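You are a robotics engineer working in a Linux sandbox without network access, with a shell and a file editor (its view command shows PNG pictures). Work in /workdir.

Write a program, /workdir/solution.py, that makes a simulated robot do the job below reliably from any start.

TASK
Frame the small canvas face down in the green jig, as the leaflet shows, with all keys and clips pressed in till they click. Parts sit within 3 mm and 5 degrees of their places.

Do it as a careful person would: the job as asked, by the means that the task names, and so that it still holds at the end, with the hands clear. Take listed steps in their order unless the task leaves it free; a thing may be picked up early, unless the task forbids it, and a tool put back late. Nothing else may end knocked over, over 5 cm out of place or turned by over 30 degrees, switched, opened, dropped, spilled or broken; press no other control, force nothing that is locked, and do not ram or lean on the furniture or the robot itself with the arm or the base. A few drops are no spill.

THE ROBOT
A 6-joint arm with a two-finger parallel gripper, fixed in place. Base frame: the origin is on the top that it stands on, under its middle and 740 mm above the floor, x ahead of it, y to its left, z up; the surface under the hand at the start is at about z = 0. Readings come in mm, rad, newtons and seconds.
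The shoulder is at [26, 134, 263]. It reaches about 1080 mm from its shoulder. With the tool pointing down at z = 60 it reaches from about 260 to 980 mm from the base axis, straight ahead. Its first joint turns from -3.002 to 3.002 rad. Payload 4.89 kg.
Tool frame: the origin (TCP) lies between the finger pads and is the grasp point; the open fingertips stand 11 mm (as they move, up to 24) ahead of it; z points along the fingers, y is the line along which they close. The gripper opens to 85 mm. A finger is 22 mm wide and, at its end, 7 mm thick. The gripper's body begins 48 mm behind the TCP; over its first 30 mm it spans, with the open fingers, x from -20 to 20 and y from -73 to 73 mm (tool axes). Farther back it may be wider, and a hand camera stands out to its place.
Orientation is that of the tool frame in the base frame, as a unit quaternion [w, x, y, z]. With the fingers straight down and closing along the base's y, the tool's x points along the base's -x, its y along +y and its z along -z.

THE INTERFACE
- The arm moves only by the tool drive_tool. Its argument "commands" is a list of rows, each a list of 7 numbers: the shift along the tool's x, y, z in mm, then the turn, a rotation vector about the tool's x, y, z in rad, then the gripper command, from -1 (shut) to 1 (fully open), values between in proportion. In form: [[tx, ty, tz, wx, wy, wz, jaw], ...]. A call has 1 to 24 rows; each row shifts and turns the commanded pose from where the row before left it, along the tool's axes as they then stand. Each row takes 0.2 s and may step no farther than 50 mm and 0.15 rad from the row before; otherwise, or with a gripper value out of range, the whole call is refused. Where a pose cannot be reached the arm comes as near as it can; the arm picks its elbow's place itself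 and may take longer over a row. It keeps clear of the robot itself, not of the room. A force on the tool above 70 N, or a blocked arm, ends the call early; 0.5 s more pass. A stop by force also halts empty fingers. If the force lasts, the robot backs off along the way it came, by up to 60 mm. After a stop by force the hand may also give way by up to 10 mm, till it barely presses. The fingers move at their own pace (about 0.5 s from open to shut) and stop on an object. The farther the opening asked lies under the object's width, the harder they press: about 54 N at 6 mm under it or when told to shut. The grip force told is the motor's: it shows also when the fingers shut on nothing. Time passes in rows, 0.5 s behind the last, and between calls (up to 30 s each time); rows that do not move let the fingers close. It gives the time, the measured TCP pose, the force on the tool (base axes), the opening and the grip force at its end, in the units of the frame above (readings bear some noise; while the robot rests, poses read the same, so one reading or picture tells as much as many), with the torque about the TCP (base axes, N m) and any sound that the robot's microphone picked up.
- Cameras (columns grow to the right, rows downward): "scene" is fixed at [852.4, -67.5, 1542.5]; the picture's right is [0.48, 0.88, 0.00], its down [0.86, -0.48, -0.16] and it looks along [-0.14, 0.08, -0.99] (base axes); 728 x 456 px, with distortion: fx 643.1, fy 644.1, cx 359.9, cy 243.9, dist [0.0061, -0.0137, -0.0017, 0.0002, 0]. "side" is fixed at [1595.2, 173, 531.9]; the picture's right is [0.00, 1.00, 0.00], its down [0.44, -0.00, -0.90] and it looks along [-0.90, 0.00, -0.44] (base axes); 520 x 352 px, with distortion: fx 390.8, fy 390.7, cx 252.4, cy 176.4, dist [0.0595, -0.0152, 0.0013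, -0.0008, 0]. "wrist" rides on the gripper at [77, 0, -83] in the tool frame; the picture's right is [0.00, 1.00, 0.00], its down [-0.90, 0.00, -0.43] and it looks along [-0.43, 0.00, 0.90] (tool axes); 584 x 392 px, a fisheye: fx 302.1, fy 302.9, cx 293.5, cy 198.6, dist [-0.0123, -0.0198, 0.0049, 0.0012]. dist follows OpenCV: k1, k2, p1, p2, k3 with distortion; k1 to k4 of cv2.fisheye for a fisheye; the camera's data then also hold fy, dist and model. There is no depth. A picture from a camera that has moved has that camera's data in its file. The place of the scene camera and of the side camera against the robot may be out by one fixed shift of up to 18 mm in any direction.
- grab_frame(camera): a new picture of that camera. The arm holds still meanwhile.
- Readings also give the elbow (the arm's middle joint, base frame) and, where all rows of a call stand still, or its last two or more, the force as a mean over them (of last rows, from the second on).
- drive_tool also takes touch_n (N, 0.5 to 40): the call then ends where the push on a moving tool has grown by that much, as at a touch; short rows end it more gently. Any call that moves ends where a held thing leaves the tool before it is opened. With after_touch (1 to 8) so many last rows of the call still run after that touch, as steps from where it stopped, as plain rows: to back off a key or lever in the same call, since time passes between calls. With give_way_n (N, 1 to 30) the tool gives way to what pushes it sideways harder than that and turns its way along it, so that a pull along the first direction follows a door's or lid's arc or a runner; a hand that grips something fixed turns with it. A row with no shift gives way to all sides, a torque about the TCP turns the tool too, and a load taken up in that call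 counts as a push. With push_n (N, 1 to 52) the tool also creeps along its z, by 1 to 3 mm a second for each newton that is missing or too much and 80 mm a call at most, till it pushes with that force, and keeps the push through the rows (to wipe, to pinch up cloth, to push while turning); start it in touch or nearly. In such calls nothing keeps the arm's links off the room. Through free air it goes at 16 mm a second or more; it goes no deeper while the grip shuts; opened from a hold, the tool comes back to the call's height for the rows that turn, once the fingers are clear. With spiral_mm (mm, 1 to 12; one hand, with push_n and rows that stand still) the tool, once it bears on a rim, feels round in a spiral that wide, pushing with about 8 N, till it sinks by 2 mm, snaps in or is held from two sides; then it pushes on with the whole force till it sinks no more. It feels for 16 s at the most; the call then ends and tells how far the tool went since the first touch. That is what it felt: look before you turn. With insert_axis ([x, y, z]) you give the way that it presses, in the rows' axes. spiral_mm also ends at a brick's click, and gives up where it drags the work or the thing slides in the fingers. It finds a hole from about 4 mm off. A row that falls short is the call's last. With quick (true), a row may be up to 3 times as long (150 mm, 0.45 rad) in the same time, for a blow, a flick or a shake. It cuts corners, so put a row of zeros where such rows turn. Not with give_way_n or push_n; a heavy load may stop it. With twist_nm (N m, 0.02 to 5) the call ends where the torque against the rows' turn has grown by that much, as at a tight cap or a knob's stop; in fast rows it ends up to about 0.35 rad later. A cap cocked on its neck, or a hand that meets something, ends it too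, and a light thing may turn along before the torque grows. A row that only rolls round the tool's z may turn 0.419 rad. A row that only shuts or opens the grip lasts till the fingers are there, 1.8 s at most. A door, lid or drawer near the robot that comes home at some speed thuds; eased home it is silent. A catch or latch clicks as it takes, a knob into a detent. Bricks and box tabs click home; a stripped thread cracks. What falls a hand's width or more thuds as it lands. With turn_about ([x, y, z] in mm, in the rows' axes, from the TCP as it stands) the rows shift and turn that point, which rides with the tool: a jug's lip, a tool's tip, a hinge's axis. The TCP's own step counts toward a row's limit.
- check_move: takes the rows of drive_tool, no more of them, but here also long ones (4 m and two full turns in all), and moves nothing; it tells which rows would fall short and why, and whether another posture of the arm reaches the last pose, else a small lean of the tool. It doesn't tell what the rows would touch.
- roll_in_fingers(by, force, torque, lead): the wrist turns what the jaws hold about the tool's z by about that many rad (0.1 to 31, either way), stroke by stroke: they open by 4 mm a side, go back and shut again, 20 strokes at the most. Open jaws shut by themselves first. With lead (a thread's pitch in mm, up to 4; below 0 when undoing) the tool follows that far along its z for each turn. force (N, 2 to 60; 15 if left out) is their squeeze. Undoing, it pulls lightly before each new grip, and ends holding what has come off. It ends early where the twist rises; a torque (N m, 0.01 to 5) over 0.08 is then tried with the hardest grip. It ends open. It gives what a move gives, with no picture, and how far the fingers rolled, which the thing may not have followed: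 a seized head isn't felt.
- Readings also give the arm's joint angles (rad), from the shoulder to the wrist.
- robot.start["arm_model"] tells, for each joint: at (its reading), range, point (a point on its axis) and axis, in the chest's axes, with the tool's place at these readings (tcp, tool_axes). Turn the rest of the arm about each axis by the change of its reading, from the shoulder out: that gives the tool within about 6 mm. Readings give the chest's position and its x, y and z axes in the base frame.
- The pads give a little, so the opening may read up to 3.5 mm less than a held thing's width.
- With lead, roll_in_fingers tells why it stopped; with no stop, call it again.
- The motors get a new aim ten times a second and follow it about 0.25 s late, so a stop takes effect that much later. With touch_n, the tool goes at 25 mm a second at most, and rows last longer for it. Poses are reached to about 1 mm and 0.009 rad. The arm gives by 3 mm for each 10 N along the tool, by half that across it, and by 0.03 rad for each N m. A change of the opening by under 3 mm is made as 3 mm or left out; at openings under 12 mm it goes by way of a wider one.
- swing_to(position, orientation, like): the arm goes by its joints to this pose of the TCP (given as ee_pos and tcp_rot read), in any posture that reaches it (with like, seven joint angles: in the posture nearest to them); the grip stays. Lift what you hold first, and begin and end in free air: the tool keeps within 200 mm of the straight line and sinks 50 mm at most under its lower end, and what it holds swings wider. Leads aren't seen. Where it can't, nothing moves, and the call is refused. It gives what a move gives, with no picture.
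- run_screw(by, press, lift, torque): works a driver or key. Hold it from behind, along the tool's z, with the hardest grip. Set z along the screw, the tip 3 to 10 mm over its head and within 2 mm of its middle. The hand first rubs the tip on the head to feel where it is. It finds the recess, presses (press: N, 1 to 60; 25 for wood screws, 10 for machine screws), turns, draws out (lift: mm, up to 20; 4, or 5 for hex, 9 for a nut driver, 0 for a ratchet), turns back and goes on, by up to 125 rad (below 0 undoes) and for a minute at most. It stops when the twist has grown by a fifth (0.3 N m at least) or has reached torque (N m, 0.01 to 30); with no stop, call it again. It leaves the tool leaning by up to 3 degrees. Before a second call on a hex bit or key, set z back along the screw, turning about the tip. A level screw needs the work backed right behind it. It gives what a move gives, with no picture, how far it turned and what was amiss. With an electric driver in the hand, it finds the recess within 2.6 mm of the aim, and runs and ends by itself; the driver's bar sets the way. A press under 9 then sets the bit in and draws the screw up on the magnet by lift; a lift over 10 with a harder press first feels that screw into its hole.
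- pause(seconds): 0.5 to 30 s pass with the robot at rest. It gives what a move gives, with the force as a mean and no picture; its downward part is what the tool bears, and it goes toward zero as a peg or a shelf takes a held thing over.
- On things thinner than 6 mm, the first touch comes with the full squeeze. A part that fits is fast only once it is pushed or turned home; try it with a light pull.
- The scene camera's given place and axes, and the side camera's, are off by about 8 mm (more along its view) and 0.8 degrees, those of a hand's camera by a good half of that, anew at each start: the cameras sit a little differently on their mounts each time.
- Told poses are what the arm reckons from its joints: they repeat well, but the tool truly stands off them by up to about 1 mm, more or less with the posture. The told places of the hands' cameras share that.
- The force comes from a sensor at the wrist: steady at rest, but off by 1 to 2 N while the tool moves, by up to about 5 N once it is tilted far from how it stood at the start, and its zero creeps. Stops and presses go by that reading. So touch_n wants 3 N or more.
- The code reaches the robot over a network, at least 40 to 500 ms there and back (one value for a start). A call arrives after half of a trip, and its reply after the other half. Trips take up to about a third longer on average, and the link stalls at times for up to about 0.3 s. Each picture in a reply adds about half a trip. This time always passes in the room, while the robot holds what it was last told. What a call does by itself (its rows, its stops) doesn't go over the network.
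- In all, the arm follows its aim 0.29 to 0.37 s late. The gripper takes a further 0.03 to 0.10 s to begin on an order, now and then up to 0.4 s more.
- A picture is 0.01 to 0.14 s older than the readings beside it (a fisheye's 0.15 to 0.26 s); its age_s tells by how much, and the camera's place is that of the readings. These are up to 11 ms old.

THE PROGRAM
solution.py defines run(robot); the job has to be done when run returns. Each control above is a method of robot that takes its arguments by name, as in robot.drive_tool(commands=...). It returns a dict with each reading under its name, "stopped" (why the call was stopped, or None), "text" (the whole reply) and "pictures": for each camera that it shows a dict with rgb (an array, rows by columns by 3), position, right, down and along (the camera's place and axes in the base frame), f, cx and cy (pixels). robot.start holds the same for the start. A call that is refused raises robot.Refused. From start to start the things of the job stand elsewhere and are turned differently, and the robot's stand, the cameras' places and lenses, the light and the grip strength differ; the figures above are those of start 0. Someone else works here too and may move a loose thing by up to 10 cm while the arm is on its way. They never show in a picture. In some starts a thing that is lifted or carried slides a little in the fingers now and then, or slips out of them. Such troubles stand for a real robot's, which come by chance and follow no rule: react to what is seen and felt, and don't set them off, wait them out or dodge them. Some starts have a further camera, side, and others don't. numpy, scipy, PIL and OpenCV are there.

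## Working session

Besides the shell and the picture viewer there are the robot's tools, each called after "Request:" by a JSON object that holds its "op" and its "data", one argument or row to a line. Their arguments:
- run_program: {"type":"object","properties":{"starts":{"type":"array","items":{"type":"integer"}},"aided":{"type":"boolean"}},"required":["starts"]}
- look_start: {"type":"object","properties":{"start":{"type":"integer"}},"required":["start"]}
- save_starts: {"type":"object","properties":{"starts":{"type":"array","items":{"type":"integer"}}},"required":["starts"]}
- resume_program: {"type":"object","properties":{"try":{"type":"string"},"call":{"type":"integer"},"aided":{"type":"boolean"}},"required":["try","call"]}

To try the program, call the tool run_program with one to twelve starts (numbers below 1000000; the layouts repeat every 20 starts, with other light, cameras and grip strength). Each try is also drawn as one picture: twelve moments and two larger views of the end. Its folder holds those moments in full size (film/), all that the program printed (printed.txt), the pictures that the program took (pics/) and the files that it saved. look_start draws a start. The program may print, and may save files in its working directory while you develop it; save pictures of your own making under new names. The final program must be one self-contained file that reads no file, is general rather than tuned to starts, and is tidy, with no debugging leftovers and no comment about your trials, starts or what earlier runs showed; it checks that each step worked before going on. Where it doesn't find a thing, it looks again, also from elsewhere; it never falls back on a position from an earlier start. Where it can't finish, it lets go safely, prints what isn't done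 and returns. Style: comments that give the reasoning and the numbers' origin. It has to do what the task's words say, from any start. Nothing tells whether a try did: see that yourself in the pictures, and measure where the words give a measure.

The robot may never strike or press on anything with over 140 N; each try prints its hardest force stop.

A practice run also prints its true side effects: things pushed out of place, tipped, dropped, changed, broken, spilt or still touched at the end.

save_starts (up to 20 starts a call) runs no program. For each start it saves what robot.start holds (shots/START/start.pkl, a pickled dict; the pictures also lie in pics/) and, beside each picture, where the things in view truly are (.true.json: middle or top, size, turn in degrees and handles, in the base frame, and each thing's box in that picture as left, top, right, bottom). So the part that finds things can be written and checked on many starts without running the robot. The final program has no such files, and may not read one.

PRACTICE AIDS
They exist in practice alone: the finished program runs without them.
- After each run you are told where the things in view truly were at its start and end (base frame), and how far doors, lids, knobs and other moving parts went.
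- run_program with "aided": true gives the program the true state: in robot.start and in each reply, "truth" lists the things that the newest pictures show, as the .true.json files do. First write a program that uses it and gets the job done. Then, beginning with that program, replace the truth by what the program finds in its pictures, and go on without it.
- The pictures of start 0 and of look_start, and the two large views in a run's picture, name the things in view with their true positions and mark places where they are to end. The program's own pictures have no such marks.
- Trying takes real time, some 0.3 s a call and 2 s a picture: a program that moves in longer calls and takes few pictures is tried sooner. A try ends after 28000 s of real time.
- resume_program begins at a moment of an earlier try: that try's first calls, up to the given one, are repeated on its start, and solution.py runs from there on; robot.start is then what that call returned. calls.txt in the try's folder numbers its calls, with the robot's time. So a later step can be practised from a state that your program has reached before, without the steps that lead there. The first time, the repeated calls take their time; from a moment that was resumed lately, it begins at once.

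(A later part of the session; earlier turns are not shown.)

```bash
cd /workdir && cat src/p4* src/p5*
```

```text
# ----------------------------------------------------------------------------------------
# The things: sizes in mm, measured with the hand camera and the jaws
# ----------------------------------------------------------------------------------------

# Colour mixes (red, green, blue) in which a material stands out from its surroundings.
WOOD = (1.0, -0.7, 1.0)    # brass and the green plate come out as dark as the bench
WARM = (1.0, 0.0, -0.6)    # wood and gilding alike
WHITE = (0.0, 0.0, 1.0)    # wood and brass have little blue
BENCH_GREY = 60.0          # pictures are scaled so that the bench is this bright


def brass(view):
    """Polished brass shows anything from olive to white, so on the dark bench brightness counts.
    Near wood or cloth only its hue does: that mix is zero for both of them, but grainier."""
    red, green, blue = np.moveaxis(cv2.GaussianBlur(view.rgb, (0, 0), 0.8), -1, 0)
    bright, yellow = view.channel((0.3, 0.7, -0.7)), view.channel((0.3, 0.7, -0.85))
    hue = 3 * (green - blue - 0.83 * (red - green))
    pale = np.uint8((red > 1.3 * BENCH_GREY) & (hue < 0.45 * yellow))
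    zoom = view.pose[2, 3] / view.focal[0] / BAR_CELL
    pale = cv2.dilate(backdrop(cv2.resize(pale, None, fx=zoom, fy=zoom)), np.ones((25, 25)))
    on_pale = np.minimum(yellow, hue).clip(0.15 * BENCH_GREY) + 0.15 * BENCH_GREY  # level with the bench
    return np.where(cv2.resize(pale, red.shape[::-1]), on_pale, bright)


# The jig is screwed to the bench; in its axes (x along it, y to the back) the top spans this.
BENCH_MIDDLE, BENCH_HALF = np.array([0.0, 125.0]), np.array([600.0, 350.0])
PLATE_TOP, BLOCK_TOP = 12.0, 22.2
MOULDING_WIDTH, MOULDING_HEIGHT, LIP_WIDTH, LIP_HEIGHT = 34.0, 24.0, 7.0, 6.0
FRAME_LENGTH, FRAME_WIDTH = 310.0, 250.0
FRAME_TOP = PLATE_TOP + MOULDING_HEIGHT
HOLE_OFFSET = 2.0  # the clip's hole lies so far inward of a moulding's middle line
KEY_HEIGHT, CANVAS_HEIGHT, CLOTH_TOP, CROSSBAR_WIDTH, STRETCHER_WIDTH = 16.0, 18.0, 3.0, 22.0, 28.0
KNOB_WIDTH, KNOB_TOP, TAB_THICKNESS, PIN_LENGTH = 14.0, 12.0, 1.6, 10.0
# The leaflet's origin is the middle of its front edge; BOARD has y up its face.
BOARD = shift(z=2.0) @ turn(x=rad(60))
BOARD_WIDTH, BOARD_LENGTH, FOOT_DEPTH = 420.0, 303.0, 193.0


def at_height(corners, z):
    return np.c_[corners, np.full(len(corners), z)]


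def rectangle(x0, x1, y0, y1, z):
    return at_height([(x0, y0), (x1, y0), (x1, y1), (x0, y1)], z)


def circle(x, y, radius, z, sides=10):
    angles = np.arange(sides) * math.tau / sides
    return at_height(np.c_[x + radius * np.cos(angles), y + radius * np.sin(angles)], z)


def moulding_outline(length):
    """Origin under the middle of the body, y toward the lip. Each mitre has half a dovetail
    slot, 10.4 deep, that widens from 7.6 to 15."""
    middle = np.array([length / 2 - 17, 0.0])
    along, into = np.array([-1, 1]) / math.sqrt(2), np.array([-1, -1]) / math.sqrt(2)
    end = np.array([(length / 2, -17), middle - 3.8 * along, middle - 7.5 * along + 10.4 * into,
                    middle + 7.5 * along + 10.4 * into, middle + 3.8 * along, (length / 2 - 34, 17)])
    return Outline(WOOD, [at_height(np.vstack([end, end[::-1] * [-1, 1]]), MOULDING_HEIGHT)],
                   [circle(0, HOLE_OFFSET, 3.4, MOULDING_HEIGHT)], spacing=20)


def moulding_silhouette(length):
    """For the view from between the fingers, which misses the ends. There the gilded lip may be
    as pale as the wood, so its far edge is used, against the ground."""
    x, lip = length / 2 - 40, 17 + LIP_WIDTH
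    sides = [[(-x, -17, MOULDING_HEIGHT), (x, -17, MOULDING_HEIGHT)], [(x, lip, LIP_HEIGHT), (-x, lip, LIP_HEIGHT)]]
    return Outline(WARM, [], [circle(0, HOLE_OFFSET, 3.4, MOULDING_HEIGHT)], sides, spacing=3)


BLOCK = np.array([(155.8, 125.8), (105.8, 125.8), (105.8, 143.4), (173.4, 143.4), (173.4, 75.8), (155.8, 75.8)])
JIG = Outline(WOOD, [at_height(BLOCK * corner, BLOCK_TOP) for corner in lattice([-1, 1], [-1, 1])])
SCREWS = at_height(lattice([-164.6, 164.6], [-134.6, 134.6]), BLOCK_TOP)  # brass, in the blocks' corners
NOTCH = np.array([(180, 75.8), (155.8, 75.8), (155.8, 125.8), (105.8, 125.8), (105.8, 150)])
GREEN_FACE = at_height(np.vstack([NOTCH, NOTCH[::-1] * [-1, 1], -NOTCH, NOTCH[::-1] * [1, -1]]), 0)
HOLDER = Outline(WOOD, [rectangle(-105, 105, -25, 25, 16)], [circle(x, 0, 3.7, 16) for x in (-75, -25, 25, 75)])
CANVAS = Outline(WHITE, [rectangle(-120, 120, -90, 90, CANVAS_HEIGHT)], pale_sides=True)
LEAFLET = Outline(WHITE, [rectangle(-BOARD_WIDTH / 2, BOARD_WIDTH / 2, 0, BOARD_LENGTH, 0)], spacing=15)
SLOT = Outline(WOOD, [], [at_height([(10.4, -7.5), (10.4, 7.5), (0, 3.8), (-10.4, 7.5), (-10.4, -7.5), (0, -3.8)], 0)])
HOLE = Outline(WOOD, [], [circle(0, 0, 3.3, 0, 16)])
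KEY_FACE = Outline(WHITE, [at_height([(10, -7.2), (10, 7.2), (0, 3.6), (-10, 7.2), (-10, -7.2), (0, -3.6)], 8)])
FRAME = Outline(WOOD, [rectangle(-155, 155, -125, 125, FRAME_TOP)],
                [rectangle(-121, 121, -91, 91, FRAME_TOP)], spacing=12)


class Solid:
    """A small part made of convex prisms, to be drawn and compared with pictures. Each
    prism comes with an anchor; drawing the far anchors first hides what should be hidden."""

    def __init__(self, mix, prisms, attitudes):
        self.mix, self.attitudes = mix, attitudes
        self.anchors = np.array([anchor for _, _, _, anchor in prisms], float)
        self.corners, self.faces, normals = np.zeros((0, 3)), [], []
        for k, (base, z0, z1, _) in enumerate(prisms):
            base, n, first = np.asarray(base, float)[:, :2], len(base), len(self.corners)
            self.corners = np.vstack([self.corners, at_height(base, z0), at_height(base, z1)])
            faces = [np.arange(n), n + np.arange(n)]
            faces += [np.array([i, (i + 1) % n, n + (i + 1) % n, n + i]) for i in range(n)]
            self.faces += [(k, first + face) for face in faces]
            sides = np.cross(at_height(np.roll(base, -1, 0) - base, 0), UP)
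            normals += [-UP, UP, *(sides / norm(sides, axis=1, keepdims=True))]
        self.normals = np.array(normals)
        self.on_face = self.corners[[face[0] for _, face in self.faces]]
        self.middle = (self.corners.min(0) + self.corners.max(0)) / 2

    def resting(self, attitude, point):
        """The pose with its middle over a point and its lowest corner at that point's height."""
        corners = apply(attitude, self.corners - self.middle)
        return shift(*point) @ shift(z=-corners[:, 2].min()) @ attitude @ shift(*-self.middle)

    def draw(self, view, pose, origin, size):
        """Two layers for a square of the picture: cover, and light from above."""
        eye = apply(inv(pose), view.pose[:3, 3])
        pixels = (((view.project(apply(pose, self.corners)) - origin) * 3 + 1) * 16).round().astype(np.int32)
        light = (self.normals @ pose[2, :3]).clip(0) * 255
        facing = np.sum((eye - self.on_face) * self.normals, 1) > 0
        layers = np.zeros((3 * size, 3 * size, 2), np.uint8)
        for prism in np.argsort(-norm(self.anchors - eye, axis=1)):
            for (k, face), shown, shade in zip(self.faces, facing, light):
                if k == prism and shown:
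                    cv2.fillConvexPoly(layers, pixels[face], (255, shade), shift=4)
        small = cv2.resize(layers, (size, size), interpolation=cv2.INTER_AREA)
        return cv2.GaussianBlur(small.astype(np.float32) / 255, (0, 0), 1.1)


# The key's origin is its middle, x its long axis. It stands, lies on a side or is on end.
KEY = Solid(WHITE, [([(0, -3.6), (10, -7.2), (10, 7.2), (0, 3.6)], -8, 8, (5, 0, 0)),
                    ([(0, 3.6), (-10, 7.2), (-10, -7.2), (0, -3.6)], -8, 8, (-5, 0, 0))],
            [np.eye(4), turn(x=math.pi / 2), turn(y=math.pi / 2)])
# The clip's origin is on its pin, under the tab; x runs along the tab, z toward the knob.
# It lies on either side, leans on something or stands on its knob; it rests on its pin and
# either end of the tab, hangs on an edge, or rests on its knob with the tab straight up.
CLIP = Solid(brass, [(circle(0, 0, 2.8, 0, 12), -PIN_LENGTH, 0, (0, 0, -0.8)),
                     (rectangle(-7, 27, -7, 7, 0), 0, TAB_THICKNESS, (0, 0, 0.8)),
                     (circle(0, 0, KNOB_WIDTH / 2, 0, 16), TAB_THICKNESS, KNOB_TOP, (0, 0, 2.4))],
             [turn(x=rad(a)) for a in (90, -90, 125, -125, 55, -55, 180)] + [turn(y=rad(a)) for a in (22, 0, -66, -90)])
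# Attitudes that tip any way, about 30 degrees apart, for a part that leans on something.
TIPPED = [turn(x=rad(x)) @ turn(y=rad(y)) for y in (-60, -30, 0, 30, 60)
          for x in range(0, 360, 30 if abs(y) < 60 else 60)]
BARS = [cv2.line(np.zeros((31, 31), np.uint8), (15 - x, 15 - y), (15 + x, 15 + y), 1)
        for x, y in circle(0, 0, 15, 0, 36)[:18, :2].round().astype(int).tolist()]
BAR_CELL = 1.5  # mm a pixel, which makes the bars longer than any small part


def backdrop(image):
    """What is long or wide in an image: bench, plate, mouldings and their edges."""
    return np.max([cv2.morphologyEx(image, cv2.MORPH_OPEN, bar) for bar in BARS], 0)


class Patch:
    """The square of a picture round a small part, in that part's colour mix, less the backdrop.
    What is darker than the backdrop says nothing: shadows, or white for a brass part."""

    def __init__(self, view, solid, point, radius):
        self.view, self.solid = view, solid
        self.size = 2 * math.ceil(radius * view.scale(point)) + 1
        self.origin = view.project(point).round() - self.size // 2
        margin = math.ceil(30 * view.scale(point))
        steps = np.arange(-margin, self.size + margin)
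        pixels = self.origin + np.dstack(np.meshgrid(steps, steps))
        image = cv2.GaussianBlur(view.channel(solid.mix), (0, 0), 0.7)
        image = cv2.remap(image, pixels.astype(np.float32), None, cv2.INTER_NEAREST)
        usable = view.shows(pixels)
        image[~usable] = np.percentile(image[usable], 30) if usable.any() else 0.0
        cells = round(len(steps) / view.scale(point) / BAR_CELL)
        behind = backdrop(cv2.resize(image, (cells, cells), interpolation=cv2.INTER_AREA))
        inner = np.s_[margin:-margin, margin:-margin]
        self.image, self.usable = np.maximum(image - cv2.resize(behind, image.shape), 0)[inner], usable[inner]

    def draw(self, pose):
        return self.solid.draw(self.view, pose, self.origin, self.size)

    def near(self, pose, margin=4.0):
        """The pixels on and just round the part, so that its neighbours do not count."""
        cover = (self.draw(pose)[..., 0] < 0.3).astype(np.uint8)
        return self.usable & (cv2.distanceTransform(cover, cv2.DIST_L2, 3) < margin * self.view.scale(pose[:3, 3]))

    def colour(self, pose):
        """Mean colour of the brighter third of what the part covers."""
        row, column = np.nonzero((self.draw(pose)[..., 0] > 0.6) & self.usable)
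        colours = self.view.rgb[row + int(self.origin[1]), column + int(self.origin[0])]
        return colours[np.argsort(-colours[:, 1])[:1 + len(colours) // 3]].mean(0) if len(colours) else np.ones(3)

    def misses(self, pose, pixels):
        """What the drawing leaves unexplained; the squares sum to 1 where it explains nothing."""
        wanted = self.image[pixels] - self.image[pixels].mean()
        layers = self.draw(pose)[pixels]
        layers = layers - layers.mean(0)
        weights = np.linalg.solve(layers.T @ layers + 1e-3 * np.eye(2), layers.T @ wanted)
        if weights.sum() < 0:
            weights *= 0
        return (wanted - layers @ weights) / (norm(wanted) + 1e-6)


def fit_solid(solid, pose, views, leeway, rounds=6):
    """Moves a pose, about the part's middle and along the base axes, till the drawing matches
    the views. Returns it with the share of the contrast that it explains."""
    centre = apply(pose, solid.middle)
    pivot = shift(*centre)
    patches = [Patch(view, solid, centre, 28) for view in views]
    spread, free = np.array(leeway, float), np.flatnonzero(leeway)
    probe = np.array([0.35, 0.35, 0.35, 0.03, 0.03, 0.03])  # about a pixel's worth each

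    def placed(x):
        return pivot @ wiggle(x) @ inv(pivot) @ pose

    x, match = np.zeros(6), 0.0
    for _ in range(rounds):
        areas = [(patch, patch.near(placed(x))) for patch in patches]
        areas = [(patch, pixels) for patch, pixels in areas if pixels.sum() > 40]
        if not areas:
            return pose, 0.0

        def misses(x):
            return np.concatenate([patch.misses(placed(x), pixels) for patch, pixels in areas])

        miss = misses(x)
        match = 1 - miss @ miss / len(areas)
        slopes = np.column_stack([(misses(x + d) - misses(x - d)) / 2 for d in np.diag(probe)[free]])
        prior = 0.03 * probe[free] / spread[free]
        step = -np.linalg.solve(slopes.T @ slopes + np.diag(prior ** 2),
                                slopes.T @ miss + prior ** 2 * x[free] / probe[free])
        x[free] += (1.3 * step).clip(-5, 5) * probe[free]
        if np.abs(step).max() < 0.15:
            break
    return placed(x), match


def search_solid(solid, point, view, attitudes, reach=12.0, keep=4):
    """Tries each attitude at each turn near a point of the ground: [(match, pose)], best first."""
    centre = point + 8 * UP
    wide = Patch(view, solid, centre, 22 + reach)
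    margin = round(reach * view.scale(centre))
    along_ground = inv((view.project(centre + np.eye(3)[:2]) - view.project(centre)).T)
    found = []
    for attitude in attitudes:
        tries = []
        for yaw in np.arange(0, math.tau, rad(15)):
            pose = solid.resting(turn(z=yaw) @ attitude, point)
            layers = solid.draw(view, pose, wide.origin + margin, wide.size - 2 * margin)
            # Bright on the lit faces, dark in a band round them, nothing asked farther out.
            look = layers[..., 1] + 0.15 * layers[..., 0]
            look -= cv2.GaussianBlur(look, (0, 0), 3 * view.scale(centre))
            _, score, _, spot = cv2.minMaxLoc(cv2.matchTemplate(wide.image, look / norm(look), cv2.TM_CCORR))
            tries.append((score, shift(*along_ground @ (np.array(spot) - margin)) @ pose))
        found += sorted(tries, key=lambda t: -t[0])[:2]
    found.sort(key=lambda t: -t[0])
    fits = [fit_solid(solid, pose, [view], (3, 3, 0, 0, 0, 0.3), 4)[::-1] for _, pose in found[:keep]]
    return sorted(fits, key=lambda t: -t[0])


def fit_freely(solid, pose, views):
    """For a small part that may lean or hang on something: each attitude that suits the first
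    view is slid along the line of sight till it suits the second, then set free altogether."""
    centre, fits = apply(pose, solid.middle), []
    ground = np.r_[centre[:2], apply(pose, solid.corners)[:, 2].min()]
    for _, guess in search_solid(solid, ground, views[0], solid.attitudes + TIPPED, keep=12):
        sight = apply(guess, solid.middle) - views[0].pose[:3, 3]
        patch = Patch(views[1], solid, apply(guess, solid.middle), 44)
        slid = [shift(*sight * height / sight[2]) @ guess for height in np.arange(-20, 21, 1.5)]
< truncated lines 261-278 >
... high in boxes], 0)) / 2


def moulding_kind(name, length):
    half = length / 2
    return Kind(name, moulding_outline(length), 28, ((-half + 5, -17, 0), (half - 5, 0, MOULDING_HEIGHT)),
                ((-half + 22, 0, 0), (half - 22, 17, MOULDING_HEIGHT)),
                ((-half + 36, 17, 0), (half - 36, 17 + LIP_WIDTH, LIP_HEIGHT)),
                close_look=moulding_silhouette(length))


LONG, SHORT = moulding_kind("long moulding", FRAME_LENGTH), moulding_kind("short moulding", FRAME_WIDTH)
RACK = Kind("clip holder", HOLDER, 45, ((-105, -25, 0), (105, 25, 16)))
STRETCHER = [(-120, -92, -90, 90), (92, 120, -90, 90), (-92, 92, -90, -62), (-92, 92, 62, 90), (-11, 11, -62, 62)]
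PICTURE = Kind("canvas", CANVAS, 150, ((-120, -90, 0), (120, 90, CLOTH_TOP)),
               *[((x0, y0, 0), (x1, y1, CANVAS_HEIGHT)) for x0, x1, y0, y1 in STRETCHER])
KEYS = Kind("key", KEY, 16, ((-10, -7.2, -8), (10, 7.2, 8)))
CLIPS = Kind("clip", CLIP, 16, ((-7, -7, 0), (27, 7, TAB_THICKNESS)), ((-7, -7, 0), (7, 7, KNOB_TOP)),
             ((-3, -3, -PIN_LENGTH), (3, 3, 0)))


class Thing:
    def __init__(self, kind, pose, match, view):
        self.kind, self.pose, self.match, self.view = kind, pose, match, view
        self.placed = False
        self.sure = False  # seen whole and from above
        self.failures = 0
        self.best = match  # of all looks so far; splashes of paint stay under 0.85
        self.doubts = 0  # how often a close look has not borne it out

    @property
    def credit(self):
        return self.best - 0.1 * self.doubts

    def seen(self, pose, match):
        self.pose, self.match, self.best = pose, match, max(self.best, match)
        if match > 0.88:
            self.doubts = 0

    @property
    def point(self):
        return apply(self.pose, self.kind.middle)

    def boxes(self, pose=None):
        return [Box(self.pose if pose is None else pose, low, high) for low, high in self.kind.boxes]

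    def points(self, pose=None):
        return np.vstack([box.points(8 if self.kind.small else 24) for box in self.boxes(pose)])


def on_bench(jig, points, margin=0.0):
    return np.all(np.abs(apply(inv(jig), points)[..., :2] - BENCH_MIDDLE) < BENCH_HALF - margin, -1)


def match_shape(chart, cell, face, angles, band):
    """For each cell of a chart: how well a face centred there fits at its best turn (mean
    inside less mean in a band round it), and that turn."""
    half = math.ceil((norm(face[:, :2], axis=1).max() + band) / cell) + 1
    padded = cv2.copyMakeBorder(chart, half, half, half, half, cv2.BORDER_CONSTANT, value=0)
    best, turns = np.full(chart.shape, -np.inf, np.float32), np.zeros(chart.shape)
    for angle in angles:
        inside = np.zeros((2 * half + 1,) * 2, np.uint8)
        corners = apply(turn(z=angle), face)[:, :2] / cell + half
        cv2.fillPoly(inside, [(corners * 16).round().astype(np.int32)], 1, shift=4)
        gap = cv2.distanceTransform(1 - inside, cv2.DIST_L2, 3) * cell
        around = (gap > 0) & (gap <= band)
        score = cv2.matchTemplate(padded, np.float32(inside / inside.sum() - around / around.sum()), cv2.TM_CCORR)
        turns[score > best] = angle
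        best = np.maximum(best, score)
    return best, turns


def peaks(score, window, least, count):
    top = (score >= cv2.dilate(score, np.ones((window, window), np.uint8))) & (score > least)
    return sorted(map(tuple, np.argwhere(top)), key=lambda cell: -score[cell])[:count]


def find_jig(views):
    """The green plate, 360 by 300. The ratio of green to red is used because a colour cast
    only shifts it as a whole. The blocks then give the exact pose."""
    grid = ground_grid(shift(*views[0].pose[:2, 3], PLATE_TOP), (1700, 1700), 8.0)
    total, count = np.zeros(grid.shape[:2], np.float32), 1e-3
    for view in views:
        smooth = np.log(cv2.GaussianBlur(view.rgb, (0, 0), 1.5) + 8)
        green, shown = view.from_above(smooth[..., 1] - smooth[..., 0], grid)
        total, count = total + green * shown, count + shown
    green = total / count - np.median((total / count)[count > 0.5])
    chart = np.float32(((5 * green).clip(0, 1) - 0.4) * (count > 0.5))
    score, turns = match_shape(chart, 8.0, GREEN_FACE, np.radians(range(0, 180, 2)), 20)
    for cell in peaks(score, 21, 0.4, 3):
        pose, share, _ = fit_outline(JIG, level([*grid[cell][:2], 0], turns[cell]), views,
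                                     (10, 10, 0, 0, 0, 0.05), (14, 10, 6, 4, 4), (3, 3, 3, 0.007, 0.007, 0.007))
        if share > 0.45:
            return pose
    return None


def find_leaflet(views, jig, guess=None):
    """The white board, standing beside one of the jig's long sides (or near a guess). Tried
    on a coarse grid of poses, then on finer ones, then fitted by its edges."""
    def ring(out):
        corners = rectangle(-BOARD_WIDTH / 2 - out, BOARD_WIDTH / 2 + out, -out, BOARD_LENGTH + out, 0)
        return np.vstack([np.linspace(a, b, 8, endpoint=False) for a, b in zip(corners, np.roll(corners, -1, 0))])

    charts = []
    for view in views:
        white = cv2.morphologyEx(view.rgb.min(2), cv2.MORPH_CLOSE, np.ones((7, 7)))  # wipes the print
        charts.append((cv2.GaussianBlur(white, (0, 0), 1.5) / 40 - 3).clip(-0.5, 0.5) * view.usable)

    def best(poses, margin):
        points = apply(BOARD, np.vstack([ring(-margin), ring(-70), ring(margin)]))
        points = points @ poses[:, :3, :3].transpose(0, 2, 1) + poses[:, None, :3, 3]
        score = 0
        for view, chart in zip(views, charts):
            pixels = view.project(points).astype(np.float32)
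            score = score + cv2.remap(chart, pixels, None, cv2.INTER_LINEAR) @ np.repeat([1, 0.5, -1], 32)
        return poses[score.argmax()]

    def around(pose, across, along, step, angle, count):
        spots = lattice(np.arange(-across, across + 1, step), np.arange(-along, along + 1, step), [0])
        return np.array([pose @ turn(z=k * angle) for k in range(-count, count + 1)])[:, None] + \
            np.array([shift(*pose[:3, :3] @ spot) - np.eye(4) for spot in spots])

    guesses = [jig @ turn(z=k * math.pi) @ shift(y=270) for k in (0, 1)] if guess is None else [guess]
    pose = best(np.concatenate([around(g, 240, 140, 20, rad(5), 6).reshape(-1, 4, 4) for g in guesses]), 22)
    pose = best(around(pose, 28, 28, 4, rad(1), 7).reshape(-1, 4, 4), 7)
    board, share, _ = fit_outline(LEAFLET, pose @ BOARD, views, (5, 5, 5, 0.004, 0.02, 0.02), (6, 4, 3, 3))
    foot = board @ inv(BOARD)
    return level([*foot[:2, 3], 0], yaw_of(foot)), share


def shows_holes(view, outline, pose):
    """Whether a hole is dark where there should be one. It tells a long moulding from a short
    one when an end is hidden."""
    darkness = []
    for hole in outline.holes:
        pixels = view.project(apply(pose, hole.mean(0) + np.array([(0, 0, 0), (8, 0, 0), (-8, 0, 0)])))
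        if view.shows(pixels).all():
            inside, *beside = map_coordinates(view.rgb[..., 0], pixels.T[::-1], order=1)
            darkness.append(inside / (min(beside) + 1))
    return not outline.holes or min(darkness, default=1) < 0.75


def large_guesses(view, kind, pose, heights):
    """For each height, the poses to start a fit from. A moulding is set on its hole, the
    darkest spot near its middle, as a hidden end leaves its place open."""
    poses = [pose]
    if kind in (LONG, SHORT):
        spots = apply(pose, lattice(np.arange(-42, 43), np.arange(-7, 8), [MOULDING_HEIGHT]))
        pixels = view.project(spots)
        red = map_coordinates(cv2.GaussianBlur(view.rgb[..., 0], (0, 0), 1.2), pixels.T[::-1], order=1)
        pose = moved(pose, spots[np.where(view.shows(pixels), red, np.inf).argmin()])
        poses = [pose @ turn(z=flip) @ shift(0, -HOLE_OFFSET, -MOULDING_HEIGHT) for flip in (0, math.pi)]
    sight = apply(poses[0], kind.look.points.mean(0)) - view.pose[:3, 3]
    return [[shift(*sight * height / sight[2]) @ pose for pose in poses] for height in heights]


def fit_large(view, kind, guess):
    pose, share, _ = fit_outline(kind.look, guess, [view], (6, 5, 0, 0, 0, 0.04), (9, 5, 3, 2))
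    tilted, more, _ = fit_outline(kind.look, pose, [view], (4, 4, 10, 0.1, 0.1, 0.03), (9, 6, 4, 2, 2))
    if share < min(more - 0.12, 0.75) or guess[2, 3] > 1:  # it lies on something
        pose, share = tilted, more - 0.05
    in_view = view.shows(view.project(apply(pose, kind.look.points))).mean() > 0.6
    return Thing(kind, pose, share if in_view and shows_holes(view, kind.look, pose) else 0.0, view)


def find_large(view, bench, kinds, taken):
    """Mouldings, holder and canvas, by the shapes of their top faces. `taken` are the boxes of
    what is known to stand there for good; they count neither for nor against a shape."""
    centre = (apply(inv(bench), view.pose[:3, 3] + view.pose[2, 3] * view.pose[:3, 2]) * [1, 1, 0])
    grid = ground_grid(bench @ shift(*centre) @ shift(z=22), (840, 840), 3.0)
    rgb, shown = view.from_above(cv2.GaussianBlur(view.rgb, (0, 0), 0.8), grid)
    known = np.zeros(view.usable.shape, np.uint8)
    for box in taken:
        cv2.fillConvexPoly(known, cv2.convexHull(view.project(box.points(40)).round().astype(np.int32)), 1)
    shown &= on_bench(bench, grid) & (view.from_above(known, grid)[0] == 0)
    # Wood is 2 to 3 times as bright as the bench, with at least 1.22 times as much red as blue.
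    red, _, blue = np.moveaxis(rgb + 1, -1, 0)
    charts = {WOOD: (red / BENCH_GREY - 1.3).clip(0, 1) * (6 * (red / blue - 1.05)).clip(0, 1),
              WHITE: (1.5 * (np.minimum(red, blue) / BENCH_GREY - 1.2)).clip(0, 1)}
    found = []
    for kind in kinds:
        chart = np.float32((charts[kind.look.mix] - 0.4) * shown)
        if chart.max() < 0.2:
            continue
        angles = np.radians(range(0, 360 if kind in (LONG, SHORT) else 180, 3))
        score, turns = match_shape(chart, 3.0, kind.look.faces[0], angles, 12)
        for cell in peaks(score, 9, 0.35, 6):
            pose = level([*grid[cell][:2], 0], turns[cell] + yaw_of(bench))
            over_jig = np.all(np.abs(apply(inv(bench), grid[cell])[:2]) < (200, 170))
            for guesses in large_guesses(view, kind, pose, (0, PLATE_TOP + 4, FRAME_TOP) if over_jig else (0,)):
                thing = max((fit_large(view, kind, guess) for guess in guesses), key=lambda thing: thing.match)
                if thing.match > 0.68:
                    found.append(thing)
                    break
    kept = []
    for thing in sorted(found, key=lambda t: -t.match):
        # Only a moulding that lies across another can share its ground.
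        if not any(box.gap(np.r_[thing.point[:2], other.pose[2, 3] + 2]) < 5
                   and (abs(thing.pose[:3, 0] @ other.pose[:3, 0]) > 0.97 or other.kind is PICTURE)
                   for other in kept for box in other.boxes()):
            kept.append(thing)
    return kept


def find_small(view, bench, kind, ground_at, ruled_out):
    """Keys or clips: spots of their colour, each then compared with drawings of the part."""
    height = view.pose[2, 3]
    middle = view.pose[:2, 3] + 0.5 * height * view.pose[:2, 2]
    grid = ground_grid(shift(*middle, 12), (1.8 * height + 80,) * 2, BAR_CELL)
    chart, shown = view.from_above(view.channel(kind.look.mix), grid)
    # Cut off by the hand or the picture's edge, the end of a block looks like a small part.
    inner = shown & (cv2.erode(view.from_above(view.field, grid)[0], np.ones((19, 19))) > 0)
    inner &= on_bench(bench, grid)
    if not inner.any():
        return []
    chart[~shown] = np.percentile(chart[inner], 30)
    smooth = cv2.GaussianBlur(chart, (0, 0), 2.0)
    spots = smooth - backdrop(smooth)
    found = []
    for cell in peaks(np.float32(spots * inner), 13, 22 if kind is KEYS else 15, 14):
        ray, point = grid[cell] - view.pose[:3, 3], grid[cell]
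        for _ in range(2):
            ground = ground_at(point)
            point = grid[cell] + ray * (ground + 11 - grid[cell][2]) / ray[2]
        if ruled_out(kind, point) or any(norm(thing.point - point) < 16 for thing in found):
            continue
        match, pose = search_solid(kind.look, np.r_[point[:2], ground], view, kind.look.attitudes)[0]
        # Splashes of paint have the size of these parts, but are duller or of another hue.
        red, green, blue = Patch(view, kind.look, apply(pose, kind.middle), 22).colour(pose) + 1
        if kind is KEYS:
            match -= max(0, 140 - green) / 150 + 2 * max(0, abs(red / blue - 0.97) - 0.08)
        else:
            off_hue = abs(green - blue - 0.6 * (red - blue)) / max(red - blue, 50)
            match -= max(0, 110 - green) / 300 + 3 * max(0, off_hue - 0.05) + max(0, 0.25 - (red - blue) / green)
        if match > 0.52 and view.shows(view.project(apply(pose, kind.look.corners))).mean() > 0.55:
            found.append(Thing(kind, pose, match, view))
    return found


def knob_offset(view, top, across):
    """How far along the jaws' line a held clip's knob, bright between the dark pads, is seen
    from where it is reckoned to be."""
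    offsets = np.arange(-2, 2.01, 0.1)
    probes = top + (offsets[:, None] + [-7.4, -6.2, 6.2, 7.4])[..., None] * across
    image = cv2.GaussianBlur(view.channel((1, 0, -0.5)), (0, 0), 0.7)
    return offsets[np.argmax([-1, 1, 1, -1] @ map_coordinates(image, view.project(probes).T[::-1], order=1))]


def find_tab(view, hole):
    """The pose of a clip standing in a hole, or None. Polished brass can be as pale as the wood,
    so this goes by the tab's three edges, not its colour. The hole's place may be 2 mm off,
    which alone would turn the tab by 5 degrees, so place and turn are sought together."""
    image = cv2.GaussianBlur(view.rgb, (0, 0), 0.7)
    points = at_height([(x, y) for y in (-7, 7) for x in range(-5, 27)] + [(27, y) for y in np.linspace(-6, 6, 16)],
                       TAB_THICKNESS)
    across = 0.6 * np.repeat([Y, X], [64, 16], 0)

    def contrasts(poses):
        sides = np.stack([points - across, points + across])[:, None] @ poses[:, :3, :3].transpose(0, 2, 1)
        one, other = (cv2.remap(image, pixels, None, cv2.INTER_LINEAR)
                      for pixels in view.project(sides + poses[:, None, :3, 3]).astype(np.float32))
        return norm(one - other, axis=-1)

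    pose = shift(*hole + UP)
    for pivot, angles, offsets in ((0, np.arange(0, 360, 2), np.linspace(-2, 2, 6)),
                                   (11, np.linspace(-4, 4, 33), np.linspace(-1, 1, 11))):
        turns = np.array([pose @ shift(pivot) @ turn(z=rad(angle)) @ shift(-pivot) for angle in angles])
        poses = (turns[:, None] @ np.array([shift(*offset) for offset in lattice(offsets, offsets)])).reshape(-1, 4, 4)
        pose = poses[np.sqrt(contrasts(poses)).mean(1).argmax()]
    # Nearly all of a tab's edge differs by over 20 grey levels, bare wood by under 5.
    return pose if np.percentile(contrasts(pose[None]), 20) > 10 else None
```

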